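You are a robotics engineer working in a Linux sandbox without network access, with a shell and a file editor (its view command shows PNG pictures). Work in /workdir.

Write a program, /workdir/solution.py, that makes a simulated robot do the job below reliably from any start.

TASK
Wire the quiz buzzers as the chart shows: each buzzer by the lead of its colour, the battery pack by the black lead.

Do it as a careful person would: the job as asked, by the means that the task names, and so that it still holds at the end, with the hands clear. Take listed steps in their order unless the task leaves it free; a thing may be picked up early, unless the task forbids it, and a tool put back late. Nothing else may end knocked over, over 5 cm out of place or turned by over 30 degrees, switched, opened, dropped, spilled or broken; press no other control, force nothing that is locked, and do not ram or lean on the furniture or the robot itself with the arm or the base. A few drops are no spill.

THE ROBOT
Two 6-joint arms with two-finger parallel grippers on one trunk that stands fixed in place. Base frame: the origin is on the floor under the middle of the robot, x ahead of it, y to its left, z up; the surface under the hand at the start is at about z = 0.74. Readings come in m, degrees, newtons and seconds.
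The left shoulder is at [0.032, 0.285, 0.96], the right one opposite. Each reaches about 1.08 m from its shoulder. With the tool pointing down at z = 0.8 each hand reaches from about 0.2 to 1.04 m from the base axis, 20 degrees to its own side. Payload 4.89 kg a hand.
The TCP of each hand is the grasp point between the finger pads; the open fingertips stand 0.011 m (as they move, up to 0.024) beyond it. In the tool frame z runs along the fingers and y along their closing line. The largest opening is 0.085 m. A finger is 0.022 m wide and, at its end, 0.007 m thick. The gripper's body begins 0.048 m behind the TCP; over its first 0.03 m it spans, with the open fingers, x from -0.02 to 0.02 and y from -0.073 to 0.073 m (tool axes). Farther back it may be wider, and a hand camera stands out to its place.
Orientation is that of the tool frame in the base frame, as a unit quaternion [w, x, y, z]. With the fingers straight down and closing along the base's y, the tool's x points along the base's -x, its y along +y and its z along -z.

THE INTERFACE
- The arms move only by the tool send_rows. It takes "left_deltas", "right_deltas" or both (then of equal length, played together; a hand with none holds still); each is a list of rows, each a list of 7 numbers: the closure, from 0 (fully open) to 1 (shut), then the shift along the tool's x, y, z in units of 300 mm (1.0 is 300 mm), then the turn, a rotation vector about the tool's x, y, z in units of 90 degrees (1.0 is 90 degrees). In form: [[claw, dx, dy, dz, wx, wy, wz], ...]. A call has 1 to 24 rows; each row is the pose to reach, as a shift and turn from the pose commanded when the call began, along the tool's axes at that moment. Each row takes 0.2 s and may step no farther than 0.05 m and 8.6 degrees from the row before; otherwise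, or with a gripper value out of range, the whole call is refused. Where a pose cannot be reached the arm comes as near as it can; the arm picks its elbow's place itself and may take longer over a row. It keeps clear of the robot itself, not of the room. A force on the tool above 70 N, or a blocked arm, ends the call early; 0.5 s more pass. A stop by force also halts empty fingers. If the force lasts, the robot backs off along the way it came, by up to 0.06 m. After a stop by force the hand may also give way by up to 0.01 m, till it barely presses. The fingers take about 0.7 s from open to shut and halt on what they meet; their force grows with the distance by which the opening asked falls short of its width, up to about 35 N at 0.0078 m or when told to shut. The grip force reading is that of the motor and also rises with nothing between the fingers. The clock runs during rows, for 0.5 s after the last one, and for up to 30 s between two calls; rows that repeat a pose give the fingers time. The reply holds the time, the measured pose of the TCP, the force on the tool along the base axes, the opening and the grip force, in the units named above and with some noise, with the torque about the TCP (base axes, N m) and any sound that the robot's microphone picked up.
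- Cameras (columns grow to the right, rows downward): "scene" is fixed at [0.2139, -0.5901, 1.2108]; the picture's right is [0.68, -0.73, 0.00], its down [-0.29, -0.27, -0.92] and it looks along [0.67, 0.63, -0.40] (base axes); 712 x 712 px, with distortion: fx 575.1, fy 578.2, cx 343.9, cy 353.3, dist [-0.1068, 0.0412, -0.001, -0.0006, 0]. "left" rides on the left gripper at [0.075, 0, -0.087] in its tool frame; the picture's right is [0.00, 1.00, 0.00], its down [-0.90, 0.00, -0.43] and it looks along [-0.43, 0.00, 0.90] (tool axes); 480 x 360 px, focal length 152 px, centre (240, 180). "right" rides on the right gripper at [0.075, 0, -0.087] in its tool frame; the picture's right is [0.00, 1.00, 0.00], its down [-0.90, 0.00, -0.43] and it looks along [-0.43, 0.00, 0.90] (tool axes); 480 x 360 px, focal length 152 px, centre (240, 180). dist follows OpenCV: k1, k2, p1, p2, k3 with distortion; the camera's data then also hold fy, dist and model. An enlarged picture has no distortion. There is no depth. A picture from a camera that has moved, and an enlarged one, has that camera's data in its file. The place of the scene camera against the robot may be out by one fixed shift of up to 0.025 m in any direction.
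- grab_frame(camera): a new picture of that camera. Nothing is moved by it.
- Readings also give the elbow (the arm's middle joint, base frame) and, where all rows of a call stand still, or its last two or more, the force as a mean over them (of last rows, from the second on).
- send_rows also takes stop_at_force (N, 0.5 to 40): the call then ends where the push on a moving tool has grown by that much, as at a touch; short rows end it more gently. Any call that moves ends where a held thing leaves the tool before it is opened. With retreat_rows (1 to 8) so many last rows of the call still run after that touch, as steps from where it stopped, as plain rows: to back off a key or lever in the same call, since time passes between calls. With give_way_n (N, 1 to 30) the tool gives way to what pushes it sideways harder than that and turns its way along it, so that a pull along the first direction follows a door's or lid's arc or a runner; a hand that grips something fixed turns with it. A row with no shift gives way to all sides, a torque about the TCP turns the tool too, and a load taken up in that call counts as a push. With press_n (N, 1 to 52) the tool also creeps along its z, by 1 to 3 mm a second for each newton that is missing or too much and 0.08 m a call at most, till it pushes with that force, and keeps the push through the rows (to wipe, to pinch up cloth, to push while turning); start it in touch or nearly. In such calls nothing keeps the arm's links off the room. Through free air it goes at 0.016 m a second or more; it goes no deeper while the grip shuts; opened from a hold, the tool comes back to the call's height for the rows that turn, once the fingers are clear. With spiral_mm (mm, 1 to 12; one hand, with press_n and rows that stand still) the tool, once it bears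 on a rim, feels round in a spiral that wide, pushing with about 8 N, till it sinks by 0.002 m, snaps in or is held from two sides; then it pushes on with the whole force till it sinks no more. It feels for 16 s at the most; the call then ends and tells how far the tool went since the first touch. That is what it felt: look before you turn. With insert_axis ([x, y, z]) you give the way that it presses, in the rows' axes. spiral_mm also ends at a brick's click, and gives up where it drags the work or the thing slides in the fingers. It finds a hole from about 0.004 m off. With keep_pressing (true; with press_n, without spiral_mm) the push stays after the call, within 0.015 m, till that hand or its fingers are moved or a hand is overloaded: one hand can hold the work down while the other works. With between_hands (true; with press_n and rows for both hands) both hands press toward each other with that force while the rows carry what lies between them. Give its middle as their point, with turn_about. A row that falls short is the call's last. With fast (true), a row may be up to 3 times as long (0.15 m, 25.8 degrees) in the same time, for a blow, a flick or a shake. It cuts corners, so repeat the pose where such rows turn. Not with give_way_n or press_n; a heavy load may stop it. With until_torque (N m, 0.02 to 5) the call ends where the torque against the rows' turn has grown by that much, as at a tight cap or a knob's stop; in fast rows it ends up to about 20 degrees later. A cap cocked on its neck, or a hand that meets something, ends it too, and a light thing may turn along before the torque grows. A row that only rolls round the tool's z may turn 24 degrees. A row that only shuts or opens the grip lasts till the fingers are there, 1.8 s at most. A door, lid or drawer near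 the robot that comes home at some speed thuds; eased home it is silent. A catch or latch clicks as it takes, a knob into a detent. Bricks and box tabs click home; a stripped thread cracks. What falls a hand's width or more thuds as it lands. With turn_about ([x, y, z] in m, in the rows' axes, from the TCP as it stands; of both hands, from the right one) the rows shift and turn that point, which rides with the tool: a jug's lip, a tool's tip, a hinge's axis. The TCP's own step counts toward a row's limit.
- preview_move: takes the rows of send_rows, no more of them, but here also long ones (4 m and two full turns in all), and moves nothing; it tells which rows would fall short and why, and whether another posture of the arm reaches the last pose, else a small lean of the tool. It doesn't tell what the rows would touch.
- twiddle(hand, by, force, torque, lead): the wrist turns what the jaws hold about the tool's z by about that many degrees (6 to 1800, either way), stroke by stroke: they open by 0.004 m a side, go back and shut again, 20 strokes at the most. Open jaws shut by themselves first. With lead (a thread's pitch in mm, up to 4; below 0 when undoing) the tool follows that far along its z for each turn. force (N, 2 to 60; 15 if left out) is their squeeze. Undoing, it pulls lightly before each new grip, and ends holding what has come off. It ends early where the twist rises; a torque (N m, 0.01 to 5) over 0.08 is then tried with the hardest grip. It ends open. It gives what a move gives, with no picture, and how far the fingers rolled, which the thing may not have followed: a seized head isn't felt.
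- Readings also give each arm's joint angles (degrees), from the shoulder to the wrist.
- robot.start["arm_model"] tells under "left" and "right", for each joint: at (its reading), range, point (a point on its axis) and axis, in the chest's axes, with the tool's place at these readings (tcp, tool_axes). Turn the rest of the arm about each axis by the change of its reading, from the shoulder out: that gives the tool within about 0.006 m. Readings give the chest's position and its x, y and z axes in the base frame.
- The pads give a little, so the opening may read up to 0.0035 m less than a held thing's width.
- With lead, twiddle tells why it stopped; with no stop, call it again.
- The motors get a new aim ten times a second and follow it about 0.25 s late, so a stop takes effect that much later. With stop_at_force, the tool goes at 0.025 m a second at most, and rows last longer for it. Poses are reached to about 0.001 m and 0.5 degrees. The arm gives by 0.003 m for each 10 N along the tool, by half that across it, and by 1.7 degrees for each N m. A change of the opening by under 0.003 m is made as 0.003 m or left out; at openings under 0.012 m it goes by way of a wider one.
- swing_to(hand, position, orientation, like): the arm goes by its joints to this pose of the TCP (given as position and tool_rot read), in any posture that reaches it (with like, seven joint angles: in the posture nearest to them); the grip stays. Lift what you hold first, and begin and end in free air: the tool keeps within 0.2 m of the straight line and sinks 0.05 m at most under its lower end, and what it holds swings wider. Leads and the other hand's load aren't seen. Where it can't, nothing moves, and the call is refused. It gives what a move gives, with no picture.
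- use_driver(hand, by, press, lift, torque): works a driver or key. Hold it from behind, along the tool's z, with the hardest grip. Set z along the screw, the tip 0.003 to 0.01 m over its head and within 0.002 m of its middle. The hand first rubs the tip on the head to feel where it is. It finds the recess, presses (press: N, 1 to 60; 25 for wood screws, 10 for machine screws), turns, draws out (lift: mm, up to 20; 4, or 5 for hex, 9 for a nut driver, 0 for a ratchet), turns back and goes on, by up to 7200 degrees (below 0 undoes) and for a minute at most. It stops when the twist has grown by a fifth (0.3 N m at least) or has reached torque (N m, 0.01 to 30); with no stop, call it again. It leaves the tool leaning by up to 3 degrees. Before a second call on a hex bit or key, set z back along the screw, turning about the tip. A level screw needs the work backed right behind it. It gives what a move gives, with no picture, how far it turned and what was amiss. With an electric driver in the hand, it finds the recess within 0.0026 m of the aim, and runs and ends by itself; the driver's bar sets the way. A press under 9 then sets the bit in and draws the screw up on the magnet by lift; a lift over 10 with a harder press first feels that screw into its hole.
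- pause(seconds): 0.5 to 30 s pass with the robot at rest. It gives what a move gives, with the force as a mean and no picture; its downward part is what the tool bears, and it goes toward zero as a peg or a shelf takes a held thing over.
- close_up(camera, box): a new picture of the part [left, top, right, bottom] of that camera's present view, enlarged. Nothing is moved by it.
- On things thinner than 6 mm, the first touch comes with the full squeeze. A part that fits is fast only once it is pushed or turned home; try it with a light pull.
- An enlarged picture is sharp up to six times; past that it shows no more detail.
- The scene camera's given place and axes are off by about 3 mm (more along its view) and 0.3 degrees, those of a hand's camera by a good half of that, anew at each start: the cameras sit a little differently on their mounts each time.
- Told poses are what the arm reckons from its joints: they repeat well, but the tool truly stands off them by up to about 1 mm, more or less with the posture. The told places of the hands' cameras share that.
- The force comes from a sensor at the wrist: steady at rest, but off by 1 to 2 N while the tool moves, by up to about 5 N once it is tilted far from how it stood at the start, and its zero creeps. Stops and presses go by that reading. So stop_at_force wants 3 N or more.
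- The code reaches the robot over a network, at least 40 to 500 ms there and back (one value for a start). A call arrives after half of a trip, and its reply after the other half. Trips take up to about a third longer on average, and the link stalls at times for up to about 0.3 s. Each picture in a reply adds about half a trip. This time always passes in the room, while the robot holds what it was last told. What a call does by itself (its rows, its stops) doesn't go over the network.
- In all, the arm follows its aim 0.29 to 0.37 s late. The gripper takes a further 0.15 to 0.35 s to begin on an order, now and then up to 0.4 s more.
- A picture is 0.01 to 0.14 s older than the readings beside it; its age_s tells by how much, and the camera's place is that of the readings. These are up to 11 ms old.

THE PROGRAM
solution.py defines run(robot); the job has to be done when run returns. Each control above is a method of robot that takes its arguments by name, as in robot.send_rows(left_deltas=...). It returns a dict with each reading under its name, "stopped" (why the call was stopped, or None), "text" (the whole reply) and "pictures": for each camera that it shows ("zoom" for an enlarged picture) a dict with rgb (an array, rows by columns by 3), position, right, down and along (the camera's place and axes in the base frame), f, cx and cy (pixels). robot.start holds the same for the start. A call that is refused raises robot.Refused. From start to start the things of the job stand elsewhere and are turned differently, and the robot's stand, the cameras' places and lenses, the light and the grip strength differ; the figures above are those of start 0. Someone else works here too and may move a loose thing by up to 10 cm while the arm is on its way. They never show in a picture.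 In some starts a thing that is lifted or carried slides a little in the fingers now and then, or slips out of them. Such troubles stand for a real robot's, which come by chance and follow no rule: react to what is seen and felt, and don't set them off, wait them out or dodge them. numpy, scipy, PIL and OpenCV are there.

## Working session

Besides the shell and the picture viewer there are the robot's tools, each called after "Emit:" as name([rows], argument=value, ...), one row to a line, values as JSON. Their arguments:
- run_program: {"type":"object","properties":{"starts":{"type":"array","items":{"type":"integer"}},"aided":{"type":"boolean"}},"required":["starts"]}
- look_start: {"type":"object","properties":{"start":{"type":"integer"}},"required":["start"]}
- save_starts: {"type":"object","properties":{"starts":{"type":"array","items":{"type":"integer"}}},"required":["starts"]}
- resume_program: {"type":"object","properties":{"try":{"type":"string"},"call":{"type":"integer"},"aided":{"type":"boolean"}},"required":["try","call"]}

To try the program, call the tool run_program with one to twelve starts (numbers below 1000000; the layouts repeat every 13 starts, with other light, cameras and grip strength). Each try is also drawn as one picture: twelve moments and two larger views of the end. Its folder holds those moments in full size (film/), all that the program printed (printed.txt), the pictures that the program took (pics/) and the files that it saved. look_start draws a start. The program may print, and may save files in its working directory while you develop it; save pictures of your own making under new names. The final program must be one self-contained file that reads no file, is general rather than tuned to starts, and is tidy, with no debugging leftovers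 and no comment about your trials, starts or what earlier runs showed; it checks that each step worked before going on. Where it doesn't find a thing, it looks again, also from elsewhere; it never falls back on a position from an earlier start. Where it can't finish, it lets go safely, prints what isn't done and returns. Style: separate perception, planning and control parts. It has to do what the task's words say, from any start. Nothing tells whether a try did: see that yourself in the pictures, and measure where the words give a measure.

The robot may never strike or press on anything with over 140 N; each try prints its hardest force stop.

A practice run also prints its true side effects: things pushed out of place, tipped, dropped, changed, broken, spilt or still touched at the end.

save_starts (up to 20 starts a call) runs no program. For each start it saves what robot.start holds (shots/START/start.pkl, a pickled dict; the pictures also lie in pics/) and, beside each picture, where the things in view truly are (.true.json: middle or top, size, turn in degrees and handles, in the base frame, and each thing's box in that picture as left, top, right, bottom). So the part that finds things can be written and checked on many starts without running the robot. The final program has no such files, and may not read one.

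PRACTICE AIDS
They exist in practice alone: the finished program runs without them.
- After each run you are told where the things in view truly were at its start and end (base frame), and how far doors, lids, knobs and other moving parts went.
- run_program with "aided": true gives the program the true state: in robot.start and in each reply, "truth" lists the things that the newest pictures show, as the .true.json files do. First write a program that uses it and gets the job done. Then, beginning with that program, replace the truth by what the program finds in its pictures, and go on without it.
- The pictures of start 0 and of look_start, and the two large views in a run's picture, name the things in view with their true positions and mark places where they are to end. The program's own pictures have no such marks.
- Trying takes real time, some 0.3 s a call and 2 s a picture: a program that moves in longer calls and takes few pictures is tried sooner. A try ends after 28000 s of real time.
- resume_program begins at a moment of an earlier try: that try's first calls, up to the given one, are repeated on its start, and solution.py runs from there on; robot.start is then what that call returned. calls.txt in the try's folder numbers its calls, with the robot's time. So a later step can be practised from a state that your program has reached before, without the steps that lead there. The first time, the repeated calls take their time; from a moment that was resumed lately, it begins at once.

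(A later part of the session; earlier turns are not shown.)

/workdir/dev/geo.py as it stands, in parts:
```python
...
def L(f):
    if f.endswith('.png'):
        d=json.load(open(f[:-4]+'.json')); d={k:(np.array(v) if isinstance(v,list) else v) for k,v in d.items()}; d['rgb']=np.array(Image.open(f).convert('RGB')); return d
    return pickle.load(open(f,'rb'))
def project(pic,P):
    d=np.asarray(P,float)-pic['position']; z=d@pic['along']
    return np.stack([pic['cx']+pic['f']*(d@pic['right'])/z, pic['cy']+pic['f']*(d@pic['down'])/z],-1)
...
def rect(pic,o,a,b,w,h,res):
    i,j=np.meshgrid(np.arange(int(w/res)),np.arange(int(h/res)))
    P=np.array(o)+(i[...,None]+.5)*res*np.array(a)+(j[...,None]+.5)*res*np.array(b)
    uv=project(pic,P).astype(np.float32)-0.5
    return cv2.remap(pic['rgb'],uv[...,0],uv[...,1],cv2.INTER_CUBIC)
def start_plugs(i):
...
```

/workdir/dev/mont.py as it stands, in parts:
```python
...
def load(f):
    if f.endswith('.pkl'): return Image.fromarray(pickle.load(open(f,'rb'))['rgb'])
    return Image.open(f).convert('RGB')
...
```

```bash
cd /workdir; python3 - <<'E'
import sys; sys.path.insert(0,'dev')
from geo import *
np.set_printoptions(precision=3,suppress=True)
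from scipy.sparse.csgraph import dijkstra
from scipy.sparse import coo_matrix
def length(p,col,pl):
    im=rect(p,[0.65,-0.6,0.742],[0,1,0],[1,0,0],1.3,0.55,0.001).astype(float)
    t=np.median(p['rgb'][:200].reshape(-1,3),0); n=im/t
    ref={'black':(.28,.31,.36),'red':(1,.36,.37),'yellow':(1.2,1,.33),'green':(.33,.73,.48),'blue':(.28,.48,1.08)}[col]
    d=np.array(ref)-1; a=((n-1)@d)/(d@d); e=np.linalg.norm(n-1-a[...,None]*d,axis=2)
    m=(a>0.3)&(e<0.25)
    idx=-np.ones(m.shape,int); idx[m]=np.arange(m.sum()); R=[];C=[];W=[]
    ys,xs=np.nonzero(m)
    for dy in range(0,5):
        for dx in range(-4,5):
            if dy==0 and dx<=0: continue
            y2,x2=ys+dy,xs+dx; ok=(y2<m.shape[0])&(x2>=0)&(x2<m.shape[1]); j=idx[y2[ok],x2[ok]]; i=idx[ys[ok],xs[ok]]
            R+=list(i[j>=0]);C+=list(j[j>=0]);W+=[np.hypot(dx,dy)]*int((j>=0).sum())
    G=coo_matrix((W,(R,C)),shape=(len(ys),)*2)
    ends=[]
    for c,yaw in pl:
        r=c-0.025*np.array([np.cos(np.radians(yaw)),np.sin(np.radians(yaw)),0]); k=np.argmin(np.hypot(ys-(r[0]-.65)*1000,xs-(r[1]+.6)*1000)); ends.append(k)
    return dijkstra(G,directed=False,indices=ends[0])[ends[1]]
for i in (2,3,5,7,9,12):
    s=f'{i}'
    for col in ('blue','green','yellow','red','black'):
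        pl=[(c,y) for k,c,y in start_plugs(i) if k==col]
        if len(pl)==2:
            s+=f" {col} %.0f"%length(L(f'runs/006_start{i}/'+('R_back' if col in('blue','green','yellow') else 'L_over')+'.pkl'),col,pl)
    print(s)
for i in (3,6,7,12):
  for th in json.load(open(f'shots/{i}/pics/000_scene.true.json'))['things']:
    if 'lead' in th['name']: print(i,th['name'],th['corners'])
E
```

```text
2 blue inf green inf yellow inf red 414 black 445
3 blue 432 green 426 yellow inf red 443 black 467
5 blue inf green 147 red 366 black 461
7 blue inf green 433 yellow inf red 407 black 473
9 blue inf green inf yellow inf red inf black 449
12 blue inf green inf yellow inf red inf black 435
3 black lead [[1.022, 0.435, 0.742], [0.863, 0.487, 0.748], [0.827, 0.348, 0.748], [1.012, 0.331, 0.742]]
3 red lead [[1.019, 0.223, 0.742], [1.007, 0.29, 0.742], [0.834, 0.261, 0.748], [0.836, 0.173, 0.748]]
3 yellow lead [[1.083, -0.103, 0.742], [0.941, -0.124, 0.748], [0.926, -0.196, 0.748], [1.09, -0.213, 0.742]]
3 green lead [[1.05, -0.282, 0.742], [1.043, -0.219, 0.742], [0.862, -0.235, 0.748], [0.871, -0.309, 0.748]]
3 blue lead [[0.963, -0.398, 0.742], [0.953, -0.347, 0.742], [0.765, -0.375, 0.748], [0.78, -0.447, 0.748]]
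6 black lead [[1.001, 0.461, 0.742], [0.964, 0.559, 0.742], [0.798, 0.535, 0.748], [0.828, 0.395, 0.748]]
6 red lead [[1.09, 0.278, 0.742], [1.07, 0.344, 0.742], [0.893, 0.311, 0.748], [0.913, 0.225, 0.748]]
6 yellow lead [[0.915, -0.088, 0.748], [0.808, 0.047, 0.742], [0.758, -0.002, 0.742], [0.896, -0.103, 0.748]]
6 green lead [[1.111, -0.315, 0.742], [1.105, -0.229, 0.742], [0.936, -0.236, 0.748], [0.943, -0.309, 0.748]]
6 blue lead [[1.065, -0.479, 0.742], [0.894, -0.394, 0.748], [0.865, -0.462, 0.748], [1.04, -0.528, 0.742]]
7 black lead [[1.076, 0.471, 0.742], [1.024, 0.561, 0.742], [0.864, 0.511, 0.748], [0.917, 0.377, 0.748]]
7 red lead [[1.023, 0.235, 0.742], [1.008, 0.272, 0.742], [0.857, 0.228, 0.748], [0.837, 0.142, 0.748]]
7 yellow lead [[1.059, -0.239, 0.743], [0.905, -0.133, 0.748], [0.88, -0.189, 0.748], [1.035, -0.286, 0.746]]
7 green lead [[1.028, -0.312, 0.742], [1.027, -0.249, 0.743], [0.841, -0.244, 0.748], [0.851, -0.315, 0.748]]
7 blue lead [[1.058, -0.428, 0.742], [1.058, -0.377, 0.742], [0.868, -0.366, 0.748], [0.868, -0.44, 0.748]]
12 black lead [[1.108, 0.403, 0.742], [1.042, 0.484, 0.742], [0.892, 0.41, 0.748], [0.965, 0.285, 0.748]]
12 red lead [[1.058, 0.275, 0.742], [0.879, 0.295, 0.748], [0.873, 0.207, 0.748], [1.058, 0.206, 0.742]]
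12 yellow lead [[1.053, -0.147, 0.742], [1.049, -0.095, 0.742], [0.862, -0.1, 0.748], [0.869, -0.173, 0.748]]
12 green lead [[1.063, -0.284, 0.742], [0.888, -0.236, 0.748], [0.87, -0.308, 0.748], [1.052, -0.342, 0.742]]
12 blue lead [[0.983, -0.4, 0.742], [0.981, -0.349, 0.742], [0.79, -0.348, 0.748], [0.794, -0.421, 0.748]]
```

```bash
mkdir -p /workdir/src; cd /workdir
cat > src/a_common.py <<'E'
"""Wires the quiz buzzers and the battery pack to the control unit as the chart shows.

Perception finds the boxes, their sockets, the chart's numbers and the loose plugs in the
hand cameras' pictures. Planning chooses a plug, a hand, a grasp and a route. Control carries
the plan out with guarded moves. Lengths are in metres, angles in degrees, forces in newtons.
"""
import itertools
from dataclasses import dataclass, field, replace

import cv2
import numpy as np
from scipy import ndimage
from scipy.sparse.csgraph import dijkstra
from scipy.spatial.transform import Rotation

# ======================================================================================
# The things and their sizes
# ======================================================================================

TABLE_Z = 0.74
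SOCKET_Z = TABLE_Z + 0.040
HOLE_RADIUS = 0.0037
BUZZERS = ("red", "yellow", "green", "blue")
LEADS = BUZZERS + ("black",)

BUZZER_SIZE = (0.072, 0.072, 0.066)
BOX_SIZES = {**dict.fromkeys(BUZZERS, BUZZER_SIZE),
             "battery": (0.080, 0.080, 0.068), "unit": (0.080, 0.244, 0.078)}
UNIT_SOCKETS = {"DC": 0.092, 1: 0.040, 2: -0.004, 3: -0.048, 4: -0.092}   # left of its middle

PLUG_BODY = np.array([0.030, 0.016, 0.016])
PLUG_REST_Z = TABLE_Z + PLUG_BODY[2] / 2
RELIEF_LENGTH = 0.010
PIN_LENGTH = {**dict.fromkeys(BUZZERS, 0.030), "black": 0.010}
CORD_LENGTH = {**dict.fromkeys(BUZZERS, 0.43), "black": 0.46}

CAMERA_IN_TOOL = np.array([0.075, 0.0, -0.087])
UP = np.array([0.0, 0.0, 1.0])


def normalized(vector):
    return vector / np.maximum(np.linalg.norm(vector, axis=-1, keepdims=True), 1e-12)


def wrapped(angle):
    return (angle + 180.0) % 360.0 - 180.0


def direction(heading):
    return np.array([np.cos(np.radians(heading)), np.sin(np.radians(heading)), 0.0])


def turned(heading, pitch=0.0, roll=0.0):
    """Axes whose x points along the heading, raised by the pitch; the roll is about the heading."""
    return Rotation.from_euler("ZXY", [heading, roll, -pitch], degrees=True).as_matrix()


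@dataclass
class Box:
    """A housing on the table. Its sockets face against its heading."""
    name: str
    centre: np.ndarray
    heading: float
    size: np.ndarray

    @property
    def axes(self):
        return turned(self.heading)

    def corners(self, margin=0.0):
        signs = np.array(list(itertools.product((-1, 1), repeat=3)))
        return self.centre + (signs * (self.size / 2 + margin)) @ self.axes.T

    def distance(self, points):
        beyond = np.abs((points - self.centre) @ self.axes) - self.size / 2
        return np.linalg.norm(np.maximum(beyond, 0), axis=-1) + np.minimum(beyond.max(axis=-1), 0)

    def socket(self, label=None):
        side = UNIT_SOCKETS[label] if self.name == "unit" else 0.0
        mouth = self.centre + self.axes @ [-self.size[0] / 2, side, 0.0]
        name = self.name if label is None else f"{self.name} socket {label}"
        return Socket(name, np.array([mouth[0], mouth[1], SOCKET_Z]), self.heading)


@dataclass
class Socket:
    name: str
    mouth: np.ndarray
    heading: float

    def seat(self):
        """Where the middle of a plug's body is once it is home."""
        return self.mouth - direction(self.heading) * PLUG_BODY[0] / 2


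@dataclass
class Plug:
    """A plug: the middle of its body and its axes, x towards the pin."""
    colour: str
    centre: np.ndarray
    axes: np.ndarray

    @property
    def heading(self):
        return np.degrees(np.arctan2(self.axes[1, 0], self.axes[0, 0]))

    @property
    def pitch(self):
        return np.degrees(np.arcsin(np.clip(self.axes[2, 0], -1, 1)))

    @property
    def tip(self):
        return self.at(PLUG_BODY[0] / 2 + PIN_LENGTH[self.colour])

    @property
    def tail(self):
        return self.at(-PLUG_BODY[0] / 2 - RELIEF_LENGTH)

    def at(self, along):
        return self.centre + along * self.axes[:, 0]


E
cat > src/b_perception.py <<'E'
# ======================================================================================
# Perception
# ======================================================================================

TABLE_TINT = np.array([1.0, 0.915, 0.745])   # the table's colour when greys are neutral
FINGER_LINE = 0.06                           # below this slope a hand camera sees its own fingers


def ramp(value, low, high):
    return np.clip((value - low) / (high - low), 0.0, 1.0)


class View:
    """A picture with its camera, and maps of how much each pixel looks like a material."""

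    def __init__(self, picture, table_colour=None, on_hand=True):
        self.eye = np.array(picture["position"], float)
        self.axes = np.array([picture["right"], picture["down"], picture["along"]], float)
        self.focal = np.array([picture["f"], picture.get("fy", picture["f"])], float)
        self.middle = np.array([picture["cx"], picture["cy"]], float) - 0.5
        self.on_hand = on_hand
        rgb = cv2.GaussianBlur(np.asarray(picture["rgb"], np.float32), (0, 0), 0.6) + 1.0
        self.shape = rgb.shape[:2]
        if table_colour is None:
            rows = self.middle[1] + FINGER_LINE * self.focal[1] if on_hand else self.shape[0]
            table_colour = np.median(rgb[int(rows / 3):int(rows)].reshape(-1, 3), axis=0)
        self.table_colour = table_colour
        self.rgb = (rgb * TABLE_TINT / table_colour).astype(np.float32)
        self._maps = {}

    def project(self, points):
        local = (np.asarray(points) - self.eye) @ self.axes.T
        return self.middle + self.focal * local[..., :2] / np.maximum(local[..., 2:], 1e-4)

    def ray(self, pixel):
        return normalized(np.append((np.asarray(pixel) - self.middle) / self.focal, 1.0) @ self.axes)

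    def shows(self, points, past_fingers=False):
        """Which points lie in the picture, by default only in the part clear of the fingers."""
        u, v = np.moveaxis(self.project(points), -1, 0)
        bottom = self.shape[0] - 1
        if self.on_hand and not past_fingers:
            bottom = min(bottom, self.middle[1] + FINGER_LINE * self.focal[1])
        return (u >= 0) & (u <= self.shape[1] - 1) & (v >= 0) & (v <= bottom)

    def sample(self, image, points):
        """The image's values where a two-dimensional array of points appears."""
        pixels = np.clip(self.project(points), -1e4, 1e4).astype(np.float32)
        return cv2.remap(image, pixels[..., 0], pixels[..., 1], cv2.INTER_LINEAR,
                         borderMode=cv2.BORDER_REPLICATE)

    def covered_by(self, solids):
        """The part of the picture that convex solids, each given by its corners, take up."""
        mask = np.zeros(self.shape, np.uint8)
        for corners in solids:
            if ((corners - self.eye) @ self.axes[2]).min() > 0.01:
                outline = cv2.convexHull(np.round(self.project(corners)).astype(np.int32))
                cv2.fillConvexPoly(mask, outline, 1)
        return mask.astype(np.float32)

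    def map(self, material):
        if material not in self._maps:
            self._maps[material] = self._measure(material).astype(np.float32)
        return self._maps[material]

    def _measure(self, material):
        red, green, blue = np.moveaxis(self.rgb, -1, 0)
        value = self.rgb.max(axis=-1)
        scale = value + 0.05
        if material == "red":
            return ramp((red - np.maximum(green, blue)) / scale, 0.25, 0.55)
        if material == "yellow":
            return ramp((np.minimum(red, green) - blue) / scale, 0.22, 0.48)
        if material == "green":
            return ramp((green - np.maximum(red, blue)) / scale, 0.04, 0.36)
        if material == "blue":
            return ramp((blue - np.maximum(red, green)) / scale, 0.08, 0.36)
        if material == "grey":
            coloured = np.max([self.map(colour) for colour in BUZZERS], axis=0)
            return (1 - ramp((red - blue) / value, 0.06, 0.20)) * (1 - coloured)
        if material == "shade":
            return -np.log(value)
        if material == "brightness":
            return value / self._table_brightness(value)
        if material == "black":
            dark = 1 - ramp(self.map("brightness"), 0.36, 0.60)
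            return dark * (1 - ramp(np.ptp(self.rgb, axis=-1) / scale, 0.18, 0.38))
        raise ValueError(material)

    def _table_brightness(self, value):
        tint = np.abs(self.rgb / value[..., None] - TABLE_TINT).max(axis=-1)
        table = (tint < 0.09) & (value > 0.45 * np.percentile(value, 90))
        small = cv2.resize(np.dstack([table * value, table]).astype(np.float32), None,
                           fx=0.125, fy=0.125, interpolation=cv2.INTER_AREA)
        total, weight = np.moveaxis(cv2.GaussianBlur(small, (0, 0), 4.0), -1, 0)
        usual = np.median(value[table]) if table.any() else 1.0
        return cv2.resize((total + 0.02 * usual) / (weight + 0.02), self.shape[::-1])


class Grid:
    """A raster on the table, for looking at a picture as if from straight above."""

    def __init__(self, centre, half_size, cell):
        self.cell = cell
        self.x, self.y = (centre[i] + np.arange(-half_size[i], half_size[i], cell) for i in (0, 1))

    def points(self, height):
        x, y = np.meshgrid(self.x, self.y, indexing="ij")
        return np.dstack([x, y, np.full_like(x, height)])

    def stencil(self, heading, reach):
        """Coordinates along and across a heading for a square patch of cells."""
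        count = int(reach / self.cell)
        x, y = np.mgrid[-count:count + 1, -count:count + 1] * self.cell
        cos, sin, _ = direction(heading)
        return x * cos + y * sin, y * cos - x * sin

    @staticmethod
    def mean_over(image, region):
        kernel = region.astype(np.float32) / region.sum()
        return cv2.filter2D(image, -1, kernel, borderType=cv2.BORDER_CONSTANT)

    def peaks(self, scores, least, apart):
        """The best local maxima of a stack of score maps, as (score, layer, x, y)."""
        best = scores.max(axis=0)
        tops = (best >= ndimage.maximum_filter(best, int(2 * apart / self.cell))) & (best > least)
        found = []
        for i, j in sorted(zip(*np.nonzero(tops)), key=lambda cell: -best[cell]):
            if all(np.hypot(self.x[i] - x, self.y[j] - y) > apart for _, _, x, y in found):
                found.append((best[i, j], scores[:, i, j].argmax(), self.x[i], self.y[j]))
        return found


# -- Fitting a shape's outline to the edges in pictures ---------------------------------

def box_outline(size, rounding, eye, spacing):
    """Points and outward normals on the outline of a rounded box, in its own axes."""
    half = np.asarray(size) / 2 - rounding
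    points, normals = [], []
    for axis in range(3):
        i, j = (axis + 1) % 3, (axis + 2) % 3
        for sign_i, sign_j in itertools.product((-1, 1), repeat=2):
            if (sign_i * eye[i] > half[i]) == (sign_j * eye[j] > half[j]):
                continue
            edge = np.zeros((max(int(2 * half[axis] / spacing), 2), 3))
            edge[:, axis] = np.linspace(-0.9, 0.9, len(edge)) * half[axis]
            edge[:, i], edge[:, j] = sign_i * half[i], sign_j * half[j]
            normal = normalized(np.cross(np.eye(3)[axis], edge[0] - eye))
            normal *= np.sign(normal @ edge[0])
            points.append(edge + rounding * normal)
            normals.append(np.tile(normal, (len(edge), 1)))
    return np.vstack(points), np.vstack(normals)


def edge_offsets(view, image, points, normals, reach):
    """For each point: how far along its normal the image steps down, and by how much."""
    pixel = np.linalg.norm(points.mean(axis=0) - view.eye) / view.focal[0]
    step, span = pixel / 2, 5
    count = int(max(reach, 2 * pixel) / step)
    offsets = (np.arange(-count - span, count + span) + 0.5) * step
    profile = view.sample(image, points[:, None] + offsets[:, None] * normals[:, None])
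    total = np.pad(np.cumsum(profile, axis=1), ((0, 0), (1, 0)))
    drop = (2 * total[:, span:-span] - total[:, :-2 * span] - total[:, 2 * span:]) / span
    places = np.arange(-count, count + 1)
    best = np.argmax(drop * (1 - 0.3 * (places / count) ** 2), axis=1)
    best = np.clip(best, 1, 2 * count - 1)
    before, peak, after = (drop[np.arange(len(best)), best + k] for k in (-1, 0, 1))
    between = np.clip(0.5 * (before - after) / np.minimum(before - 2 * peak + after, -1e-6), -1, 1)
    return (places[best] + between) * step, peak, pixel


def fit_outline(views, outline, centre, axes, spread, reaches, past_fingers=False):
    """Shifts and turns a shape until its outline lies on the pictures' edges.

    outline(eye) gives (material, points, normals) for each part. spread says how far the pose
    may be off: three shifts and three turns, in the shape's own axes. Returns the pose and, for
    each view, the share of the outline that found an edge.
    """
    prior = 1 / np.maximum(np.r_[spread[:3], np.radians(spread[3:])], 1e-6) ** 2
    moved, support = np.zeros(6), np.zeros(len(views))
    for reach in reaches:
        matrix, vector = np.diag(prior), -prior * moved
        for index, view in enumerate(views):
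            hits = []
            for material, points, normals in outline((view.eye - centre) @ axes):
                world = centre + points @ axes.T
                offset, contrast, pixel = edge_offsets(view, view.map(material), world,
                                                       normals @ axes.T, reach)
                valid = (contrast > 0.25) & view.shows(world, past_fingers)
                scale = max(reach / 2, pixel)
                weight = valid * np.minimum(contrast, 0.7) / (1 + (offset / scale) ** 2) ** 2
                weight /= (1.5 * pixel) ** 2
                slopes = np.hstack([normals, np.cross(points, normals)])
                matrix += slopes.T @ (slopes * weight[:, None])
                vector += slopes.T @ (offset * weight)
                hits.extend(valid & (np.abs(offset) < max(1.5 * pixel, 0.0006)))
            support[index] = np.mean(hits)
        change = np.linalg.solve(matrix, vector)
        moved += change
        centre = centre + axes @ change[:3]
        axes = axes @ Rotation.from_rotvec(change[3:]).as_matrix()
    return centre, axes, support


# -- Boxes and sockets ------------------------------------------------------------------

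def box_material(name):
    return name if name in BUZZERS else "grey"


def spot_boxes(view, name):
    """Places where a box of this kind may stand, as (score, box), the likeliest first."""
    size = np.array(BOX_SIZES[name])
    grid = Grid(view.eye + [0.1, 0.0, 0.0], (0.35, 0.5), 0.004)
    material = view.map(box_material(name))
    if name == "unit":
        material = material * (1 - ramp(view.map("brightness"), 0.55, 0.7))
    foot, top = grid.points(TABLE_Z), grid.points(TABLE_Z + size[2])
    shown = (view.shows(foot) & view.shows(top)).astype(np.float32)
    footprint = np.minimum(view.sample(material, foot), view.sample(material, top)) * shown
    if name == "battery":
        footprint *= ramp(view.sample(view.map("brightness"), top), 0.5, 0.6)
    headings, scores = np.arange(-30.0, 31.0, 5.0), []
    for heading in headings:
        along, across = grid.stencil(heading, np.hypot(*size[:2]) / 2 + 0.025)
        beyond = np.maximum(np.abs(along) - size[0] / 2, np.abs(across) - size[1] / 2)
        rim = (beyond > 0.002) & (beyond < 0.016)
        scores.append(grid.mean_over(footprint, beyond < 0)
                      - 1.5 * grid.mean_over(footprint + 0.5 * (1 - shown), rim))
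    return [(score, Box(name, np.array([x, y, TABLE_Z + size[2] / 2]), headings[layer], size))
            for score, layer, x, y in grid.peaks(np.array(scores), 0.35, 0.05)]


def fit_box(views, box):
    """The box fitted to its outline in the views, or None if it is not there."""
    def outline(eye):
        return [(box_material(box.name), *box_outline(box.size, 0.003, eye, 0.003))]

    centre, axes, support = fit_outline(views, outline, box.centre, box.axes,
                                        [0.02, 0.02, 0.002, 0, 0, 10],
                                        [0.012, 0.008, 0.005, 0.003, 0.002, 0.002])
    if support.max() < 0.35:
        return None
    centre[2] = box.centre[2]
    return replace(box, centre=centre, heading=np.degrees(np.arctan2(axes[1, 0], axes[0, 0])))


def find_socket(view, socket, reach, past_fingers=False):
    """The socket where its dark hole appears near the expected place, or None."""
    cell, rim = 0.00025, 0.0065
    steps = np.arange(-reach - rim, reach + rim, cell)
    left = direction(socket.heading + 90)
    face = socket.mouth + steps[:, None, None] * UP + steps[None, :, None] * left
    shade = view.sample(view.map("shade"), face)
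    count = int(rim / cell)
    up, side = np.mgrid[-count:count + 1, -count:count + 1] * cell
    radius = np.hypot(up, side)
    around = (radius > HOLE_RADIUS + 0.0002) & (radius < rim)
    hole = Grid.mean_over(shade, radius < HOLE_RADIUS - 0.0002)
    sectors = [Grid.mean_over(shade, around & part)
               for part in (side > abs(up), -side > abs(up), up > abs(side))]
    score = (hole - (np.max(sectors, axis=0) + np.mean(sectors, axis=0)) / 2)[count:-count, count:-count]
    peak = np.unravel_index(score.argmax(), score.shape)
    if score[peak] < 0.35:
        return None
    labels, _ = ndimage.label(score > 0.8 * score[peak])
    i, j = ndimage.center_of_mass((score - 0.8 * score[peak]) * (labels == labels[peak]))
    seen = socket.mouth + (steps[count] + i * cell) * UP + (steps[count] + j * cell) * left
    if not view.shows(seen, past_fingers):
        return None
    ray = seen - view.eye
    return replace(socket, mouth=view.eye + ray * (SOCKET_Z - view.eye[2]) / ray[2])


# -- The chart --------------------------------------------------------------------------

DIGIT_STROKES = {
    1: [[(1.5, 2.6), (5.6, 0.7), (5.2, 9.3)], [(0.8, 9.3), (9.2, 9.3)]],
    2: [[(1.4, 2.6), (2.8, 1.0), (5.2, 0.7), (7.6, 1.2), (8.4, 3.0), (7.0, 4.8), (2.8, 7.2),
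         (1.4, 9.2), (9.2, 9.2)]],
    3: [[(1.5, 2.3), (3.0, 0.9), (5.2, 0.7), (7.4, 1.2), (8.1, 2.8), (7.0, 4.3), (4.4, 4.9),
         (7.3, 5.5), (8.6, 7.2), (7.6, 8.8), (5.0, 9.3), (2.6, 8.9), (1.3, 7.4)]],
    4: [[(7.0, 9.4), (7.0, 0.6), (0.8, 7.2), (9.4, 7.2)]],
}


def digit_pattern(ink):
    """The ink's bounding box, scaled to a fixed size, with zero mean and unit length."""
    x, y, width, height = cv2.boundingRect(ink)
    patch = cv2.resize(ink[y:y + height, x:x + width].astype(np.float32), (16, 24),
                       interpolation=cv2.INTER_AREA)
    patch = cv2.GaussianBlur(patch, (0, 0), 1.0).ravel()
    return normalized(patch - patch.mean())


def read_digit(cell):
    """The large digit in an upright cell of the chart, or None if it is not clear."""
    _, ink = cv2.threshold(cv2.normalize(cell, None, 0, 255, cv2.NORM_MINMAX, cv2.CV_8U), 0, 1,
                           cv2.THRESH_BINARY + cv2.THRESH_OTSU)
    count, labels, stats, _ = cv2.connectedComponentsWithStats(ink)
    if count < 2:
        return None
    tallest = 1 + stats[1:, cv2.CC_STAT_HEIGHT].argmax()
    if stats[tallest, cv2.CC_STAT_HEIGHT] < 0.5 * len(cell):
        return None
    pattern = digit_pattern((labels == tallest).astype(np.uint8))
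    likeness = []
    for digit, strokes in DIGIT_STROKES.items():
        drawn = np.zeros((190, 140), np.uint8)
        cv2.polylines(drawn, [np.int32(np.array(stroke) * (10, 15) + 20) for stroke in strokes],
                      False, 1, 24)
        likeness.append((pattern @ digit_pattern(drawn), digit))
    (best, digit), (second, _) = sorted(likeness, reverse=True)[:2]
    return digit if best > 0.7 and best - second > 0.12 else None


def framed_cells(view, colour):
    """The corners of each four-sided frame of this colour: top left first, then clockwise."""
    frame = cv2.morphologyEx((view.map(colour) > 0.2).astype(np.uint8), cv2.MORPH_CLOSE,
                             np.ones((3, 3), np.uint8))
    contours, tree = cv2.findContours(frame, cv2.RETR_CCOMP, cv2.CHAIN_APPROX_NONE)
    for index, contour in enumerate(contours):
        if tree[0, index, 3] < 0 or cv2.contourArea(contour) < 600:
            continue
        hull = cv2.convexHull(contour)
        corners = cv2.approxPolyDP(hull, 0.04 * cv2.arcLength(hull, True), True)[:, 0]
        if len(corners) == 4:
            rays = np.array([view.ray(corner) for corner in corners])
            leftward = rays @ np.cross(UP, rays.mean(axis=0))
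            by_height = np.argsort(-rays[:, 2])
            top = sorted(by_height[:2], key=lambda k: -leftward[k])
            bottom = sorted(by_height[2:], key=lambda k: leftward[k])
            yield corners[top + bottom].astype(np.float32)


def read_chart(view):
    """The socket number that the chart gives in each colour's frame, as far as it can be read."""
    numbers = {}
    square = np.float32([(0, 0), (100, 0), (100, 100), (0, 100)])
    for colour in BUZZERS:
        for corners in framed_cells(view, colour):
            cell = cv2.warpPerspective(-view.rgb.max(axis=-1),
                                       cv2.getPerspectiveTransform(corners, square), (100, 100))
            digit = read_digit(cell[32:97, 12:88])
            if digit:
                numbers[colour] = digit
    return numbers


E
cat > dev/lib.py <<'E'
import glob,sys,types
sys.path.insert(0,'/workdir/dev')
from geo import L,start_plugs
S=types.ModuleType('S'); sys.modules['S']=S
exec(compile(''.join(open(f).read() for f in sorted(glob.glob('/workdir/src/*.py'))),'/workdir/tmp/all.py','exec'),S.__dict__)
open('/workdir/tmp/all.py','w').write(''.join(open(f).read() for f in sorted(glob.glob('/workdir/src/*.py'))))
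globals().update({k:v for k,v in S.__dict__.items() if not k.startswith('__')})
np.set_printoptions(precision=4,suppress=True,linewidth=200)
E
cat > tmp/t1.py <<'E'
import sys,time; sys.path.insert(0,'/workdir/dev')
from lib import *
for i in range(1,13):
    D=f'runs/006_start{i}/'; t=time.time()
    tl=View(L(D+'L_over.pkl')).table_colour; tr=View(L(D+'R_over.pkl')).table_colour
    V=lambda n: View(L(D+n+'.pkl'),tl if n[0]=='L' else tr)
    s=f'{i} {read_chart(V("L_chart2"))}'
    for name,sv,vs in (('red','L_over',('L_over2','L_front2')),('yellow','L_over',('L_over2','L_front2')),('battery','L_over',('L_over2','L_front2')),('green','R_over',('R_over2','R_front2')),('blue','R_over',('R_over2','R_front2')),('unit','L_unit',('L_unit2',))):
        c=spot_boxes(V(sv),name)
        if not c: s+=f'\n  {name} none'; continue
        b=fit_box([V(n) for n in vs],c[0][1])
        if b is None: s+=f'\n  {name} nofit {c[0]}'; continue
        so=[find_socket(V(vs[-1]),b.socket(l),0.008) for l in (UNIT_SOCKETS if name=='unit' else [None])]
        off=[None if q is None else tuple(np.round(((q.mouth-b.centre)@b.axes)[:2]*1000,1).tolist()) for q in so]
        s+=f'\n  {name} {[round(float(x[0]),2) for x in c]} {b.centre[:2]} {b.heading:.1f} {off}' if i in(1,6,12) or name=='unit' else f' |{name[:3]} {c[0][0]:.2f} {len(c)} {b.heading:.1f} {off[0]}'
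    print(s,'%.1f'%(time.time()-t))
E
python3 tmp/t1.py
```

```text
1 {'yellow': 4}
  red [0.78] [0.7274 0.3274] -0.0 [(-37.0, -0.3)]
  yellow [0.84] [0.7269 0.2274] 0.1 [(-36.6, -0.1)]
  battery [0.4] [0.7313 0.431 ] 0.1 [(-41.0, 1.4)]
  green [0.67] [ 0.7266 -0.133 ] -0.1 [(-38.1, -0.7)]
  blue [0.77] [ 0.7263 -0.2331] -0.1 [(-38.0, -0.3)]
  unit none 1.6
2 {'red': 2, 'yellow': 4, 'green': 1, 'blue': 3} |red 0.77 1 0.1 (-37.3, -0.1) |yel 0.83 1 0.6 (-37.1, 0.6) |bat 0.69 1 0.2 (-41.2, 1.5) |gre 0.68 1 -0.2 (-39.7, -0.6) |blu 0.80 1 0.1 (-39.8, 0.0)
  unit none 1.6
3 {'red': 2, 'yellow': 4, 'green': 1, 'blue': 3} |red 0.78 1 -0.3 (-37.2, -0.3) |yel 0.79 1 0.2 (-36.9, 0.1) |bat 0.69 1 1.3 (-39.3, -1.1) |gre 0.72 1 -0.1 (-37.5, -0.2) |blu 0.78 1 -0.1 (-37.6, -0.4)
  unit none 1.6
4 {'red': 2, 'yellow': 4, 'green': 1, 'blue': 3} |red 0.74 1 0.2 (-36.5, -0.0) |yel 0.81 1 1.1 (-36.3, 0.6) |bat 0.71 1 0.4 (-40.6, 1.8) |gre 0.67 1 0.4 (-38.7, -0.0) |blu 0.79 1 0.5 (-38.8, 0.0)
  unit none 1.6
5 {'yellow': 4, 'green': 1} |red 0.78 1 -0.1 (-36.7, -0.1) |yel 0.82 1 0.6 (-36.5, 0.3) |bat 0.68 1 -0.1 (-40.7, 2.0) |gre 0.68 1 0.2 (-37.6, -0.1) |blu 0.77 1 1.1 (-37.7, 0.3)
  unit none 1.6
6 {'red': 2, 'yellow': 4, 'green': 1, 'blue': 3}
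  red [0.78] [0.7276 0.3299] 0.2 [(-36.3, -0.2)]
  yellow [0.83] [0.7274 0.2293] 1.1 [(-35.8, 0.0)]
  battery [0.75] [0.7301 0.4366] 1.5 [(-39.0, -0.2)]
  green [0.65] [ 0.7249 -0.1272] -0.1 [(-37.2, -0.2)]
  blue [0.81] [ 0.7248 -0.2271] -0.1 [(-37.2, -0.4)]
  unit none 1.6
7 {'red': 2, 'yellow': 4, 'green': 1} |red 0.76 1 0.1 (-35.2, -0.1) |yel 0.78 1 1.2 (-35.1, -0.1) |bat 0.86 2 0.0 (-38.4, 2.0) |gre 0.70 1 0.0 (-38.6, -0.6) |blu 0.79 1 0.0 (-38.5, -0.1)
  unit none 1.6
8 {'yellow': 4} |red 0.81 1 -0.2 (-37.4, -0.3) |yel 0.84 1 -0.0 (-36.7, -0.1) |bat 0.79 1 1.8 (-40.5, 2.2) |gre 0.73 1 0.2 (-39.2, -0.3) |blu 0.81 1 0.4 (-39.0, 0.2)
  unit none 1.6
9 {'red': 2, 'yellow': 4, 'green': 1, 'blue': 3} |red 0.77 1 0.2 (-35.8, 0.1) |yel 0.82 1 1.2 (-35.6, 0.4) |bat 0.76 1 0.4 (-39.4, 1.6) |gre 0.65 1 -0.3 (-37.6, -0.3) |blu 0.79 1 -0.3 (-37.6, -0.3)
  unit none 1.6
10 {'red': 2, 'yellow': 4, 'green': 1, 'blue': 3} |red 0.75 1 -0.3 (-37.7, -0.2) |yel 0.79 1 0.8 (-37.5, 0.7) |bat 0.63 1 0.9 (-41.5, 1.7) |gre 0.70 1 -0.2 (-35.5, 0.3) |blu 0.82 1 -0.2 (-35.6, -0.7)
  unit none 1.6
11 {'red': 2, 'yellow': 4, 'green': 1, 'blue': 3} |red 0.78 1 0.1 (-36.0, -0.1) |yel 0.83 1 0.6 (-35.8, -0.1) |bat 0.75 2 0.8 (-38.3, 0.6) |gre 0.64 1 -0.0 (-38.4, -0.8) |blu 0.75 1 -0.2 (-38.3, -0.3)
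  unit none 1.6
12 {'red': 2, 'yellow': 4, 'green': 1, 'blue': 3}
  red [0.78] [0.7266 0.3272] -0.2 [(-38.3, -0.1)]
  yellow [0.82] [0.7259 0.2276] 0.1 [(-37.8, 0.9)]
  battery [0.77] [0.7297 0.4317] 0.3 [(-41.2, -0.9)]
  green [0.73] [ 0.7244 -0.1318] 0.1 [(-37.4, 0.1)]
  blue [0.86] [ 0.7244 -0.2315] 0.0 [(-37.3, -0.3)]
  unit none 1.6
```

```bash
cd /workdir && ls -la . src dev tmp runs && cat src/a_common.py
```

```text
.:
total 44
drwxr-xr-x  9 agent agent 4096 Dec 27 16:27 .
drwxr-xr-x 22 root  root  4096 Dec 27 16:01 ..
drwxr-xr-x  2 agent agent 4096 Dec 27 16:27 dev
drwxr-xr-x  2 agent agent 4096 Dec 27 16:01 pics
drwxr-xr-x 18 agent agent 4096 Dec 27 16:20 runs
drwxr-xr-x 15 agent agent 4096 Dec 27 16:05 shots
-rw-r--r--  1 agent agent 4009 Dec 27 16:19 solution.py
drwxr-xr-x  2 agent agent 4096 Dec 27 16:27 src
drwxr-xr-x  3 agent agent 4096 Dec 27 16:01 start0
drwxr-xr-x  2 agent agent 4096 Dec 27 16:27 tmp

dev:
total 28
drwxr-xr-x 2 agent agent 4096 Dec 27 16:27 .
drwxr-xr-x 9 agent agent 4096 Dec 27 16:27 ..
-rw-r--r-- 1 agent agent 2637 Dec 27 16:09 base.py
-rw-r--r-- 1 agent agent 1372 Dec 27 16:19 collect.py
-rw-r--r-- 1 agent agent 1766 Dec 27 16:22 geo.py
-rw-r--r-- 1 agent agent  509 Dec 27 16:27 lib.py
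-rw-r--r-- 1 agent agent  780 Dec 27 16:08 mont.py

runs:
total 72
drwxr-xr-x 18 agent agent 4096 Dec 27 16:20 .
drwxr-xr-x  9 agent agent 4096 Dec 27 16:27 ..
drwxr-xr-x  4 agent agent 4096 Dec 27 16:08 002_start0
drwxr-xr-x  4 agent agent 4096 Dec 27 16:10 003_start0
drwxr-xr-x  4 agent agent 4096 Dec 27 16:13 004_start0
drwxr-xr-x  4 agent agent 4096 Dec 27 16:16 005_start0
drwxr-xr-x  4 agent agent 4096 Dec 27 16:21 006_start1
drwxr-xr-x  4 agent agent 4096 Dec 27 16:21 006_start10
drwxr-xr-x  4 agent agent 4096 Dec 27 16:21 006_start11
drwxr-xr-x  4 agent agent 4096 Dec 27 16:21 006_start12
drwxr-xr-x  4 agent agent 4096 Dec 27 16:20 006_start2
drwxr-xr-x  4 agent agent 4096 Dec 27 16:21 006_start3
drwxr-xr-x  4 agent agent 4096 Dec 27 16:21 006_start4
drwxr-xr-x  4 agent agent 4096 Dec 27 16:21 006_start5
drwxr-xr-x  4 agent agent 4096 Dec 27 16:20 006_start6
drwxr-xr-x  4 agent agent 4096 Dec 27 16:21 006_start7
drwxr-xr-x  4 agent agent 4096 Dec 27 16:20 006_start8
drwxr-xr-x  4 agent agent 4096 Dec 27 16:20 006_start9

src:
total 32
drwxr-xr-x 2 agent agent  4096 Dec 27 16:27 .
drwxr-xr-x 9 agent agent  4096 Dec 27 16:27 ..
-rw-r--r-- 1 agent agent  3887 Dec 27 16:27 a_common.py
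-rw-r--r-- 1 agent agent 17391 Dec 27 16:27 b_perception.py

tmp:
total 10080
drwxr-xr-x 2 agent agent    4096 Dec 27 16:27 .
drwxr-xr-x 9 agent agent    4096 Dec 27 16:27 ..
-rw-r--r-- 1 agent agent 2709419 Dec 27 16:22 a.png
-rw-r--r-- 1 agent agent   21278 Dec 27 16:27 all.py
-rw-r--r-- 1 agent agent 2450498 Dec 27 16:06 m0.png
-rw-r--r-- 1 agent agent 2592450 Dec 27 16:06 m1.png
-rw-r--r-- 1 agent agent 2522119 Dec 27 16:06 m2.png
-rw-r--r-- 1 agent agent    1232 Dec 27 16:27 t1.py
-rw-r--r-- 1 agent agent     774 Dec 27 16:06 truth.py
"""Wires the quiz buzzers and the battery pack to the control unit as the chart shows.

Perception finds the boxes, their sockets, the chart's numbers and the loose plugs in the
hand cameras' pictures. Planning chooses a plug, a hand, a grasp and a route. Control carries
the plan out with guarded moves. Lengths are in metres, angles in degrees, forces in newtons.
"""
import itertools
from dataclasses import dataclass, field, replace

import cv2
import numpy as np
from scipy import ndimage
from scipy.sparse.csgraph import dijkstra
from scipy.spatial.transform import Rotation

# ======================================================================================
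# The things and their sizes
# ======================================================================================

TABLE_Z = 0.74
SOCKET_Z = TABLE_Z + 0.040
HOLE_RADIUS = 0.0037
BUZZERS = ("red", "yellow", "green", "blue")
LEADS = BUZZERS + ("black",)

BUZZER_SIZE = (0.072, 0.072, 0.066)
BOX_SIZES = {**dict.fromkeys(BUZZERS, BUZZER_SIZE),
             "battery": (0.080, 0.080, 0.068), "unit": (0.080, 0.244, 0.078)}
UNIT_SOCKETS = {"DC": 0.092, 1: 0.040, 2: -0.004, 3: -0.048, 4: -0.092}   # left of its middle

PLUG_BODY = np.array([0.030, 0.016, 0.016])
PLUG_REST_Z = TABLE_Z + PLUG_BODY[2] / 2
RELIEF_LENGTH = 0.010
PIN_LENGTH = {**dict.fromkeys(BUZZERS, 0.030), "black": 0.010}
CORD_LENGTH = {**dict.fromkeys(BUZZERS, 0.43), "black": 0.46}

CAMERA_IN_TOOL = np.array([0.075, 0.0, -0.087])
UP = np.array([0.0, 0.0, 1.0])


def normalized(vector):
    return vector / np.maximum(np.linalg.norm(vector, axis=-1, keepdims=True), 1e-12)


def wrapped(angle):
    return (angle + 180.0) % 360.0 - 180.0


def direction(heading):
    return np.array([np.cos(np.radians(heading)), np.sin(np.radians(heading)), 0.0])


def turned(heading, pitch=0.0, roll=0.0):
    """Axes whose x points along the heading, raised by the pitch; the roll is about the heading."""
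    return Rotation.from_euler("ZXY", [heading, roll, -pitch], degrees=True).as_matrix()


@dataclass
class Box:
    """A housing on the table. Its sockets face against its heading."""
    name: str
    centre: np.ndarray
    heading: float
    size: np.ndarray

    @property
    def axes(self):
        return turned(self.heading)

    def corners(self, margin=0.0):
        signs = np.array(list(itertools.product((-1, 1), repeat=3)))
        return self.centre + (signs * (self.size / 2 + margin)) @ self.axes.T

    def distance(self, points):
        beyond = np.abs((points - self.centre) @ self.axes) - self.size / 2
        return np.linalg.norm(np.maximum(beyond, 0), axis=-1) + np.minimum(beyond.max(axis=-1), 0)

    def socket(self, label=None):
        side = UNIT_SOCKETS[label] if self.name == "unit" else 0.0
        mouth = self.centre + self.axes @ [-self.size[0] / 2, side, 0.0]
        name = self.name if label is None else f"{self.name} socket {label}"
        return Socket(name, np.array([mouth[0], mouth[1], SOCKET_Z]), self.heading)


@dataclass
class Socket:
    name: str
    mouth: np.ndarray
    heading: float

    def seat(self):
        """Where the middle of a plug's body is once it is home."""
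        return self.mouth - direction(self.heading) * PLUG_BODY[0] / 2


@dataclass
class Plug:
    """A plug: the middle of its body and its axes, x towards the pin."""
    colour: str
    centre: np.ndarray
    axes: np.ndarray

    @property
    def heading(self):
        return np.degrees(np.arctan2(self.axes[1, 0], self.axes[0, 0]))

    @property
    def pitch(self):
        return np.degrees(np.arcsin(np.clip(self.axes[2, 0], -1, 1)))

    @property
    def tip(self):
        return self.at(PLUG_BODY[0] / 2 + PIN_LENGTH[self.colour])

    @property
    def tail(self):
        return self.at(-PLUG_BODY[0] / 2 - RELIEF_LENGTH)

    def at(self, along):
        return self.centre + along * self.axes[:, 0]
```

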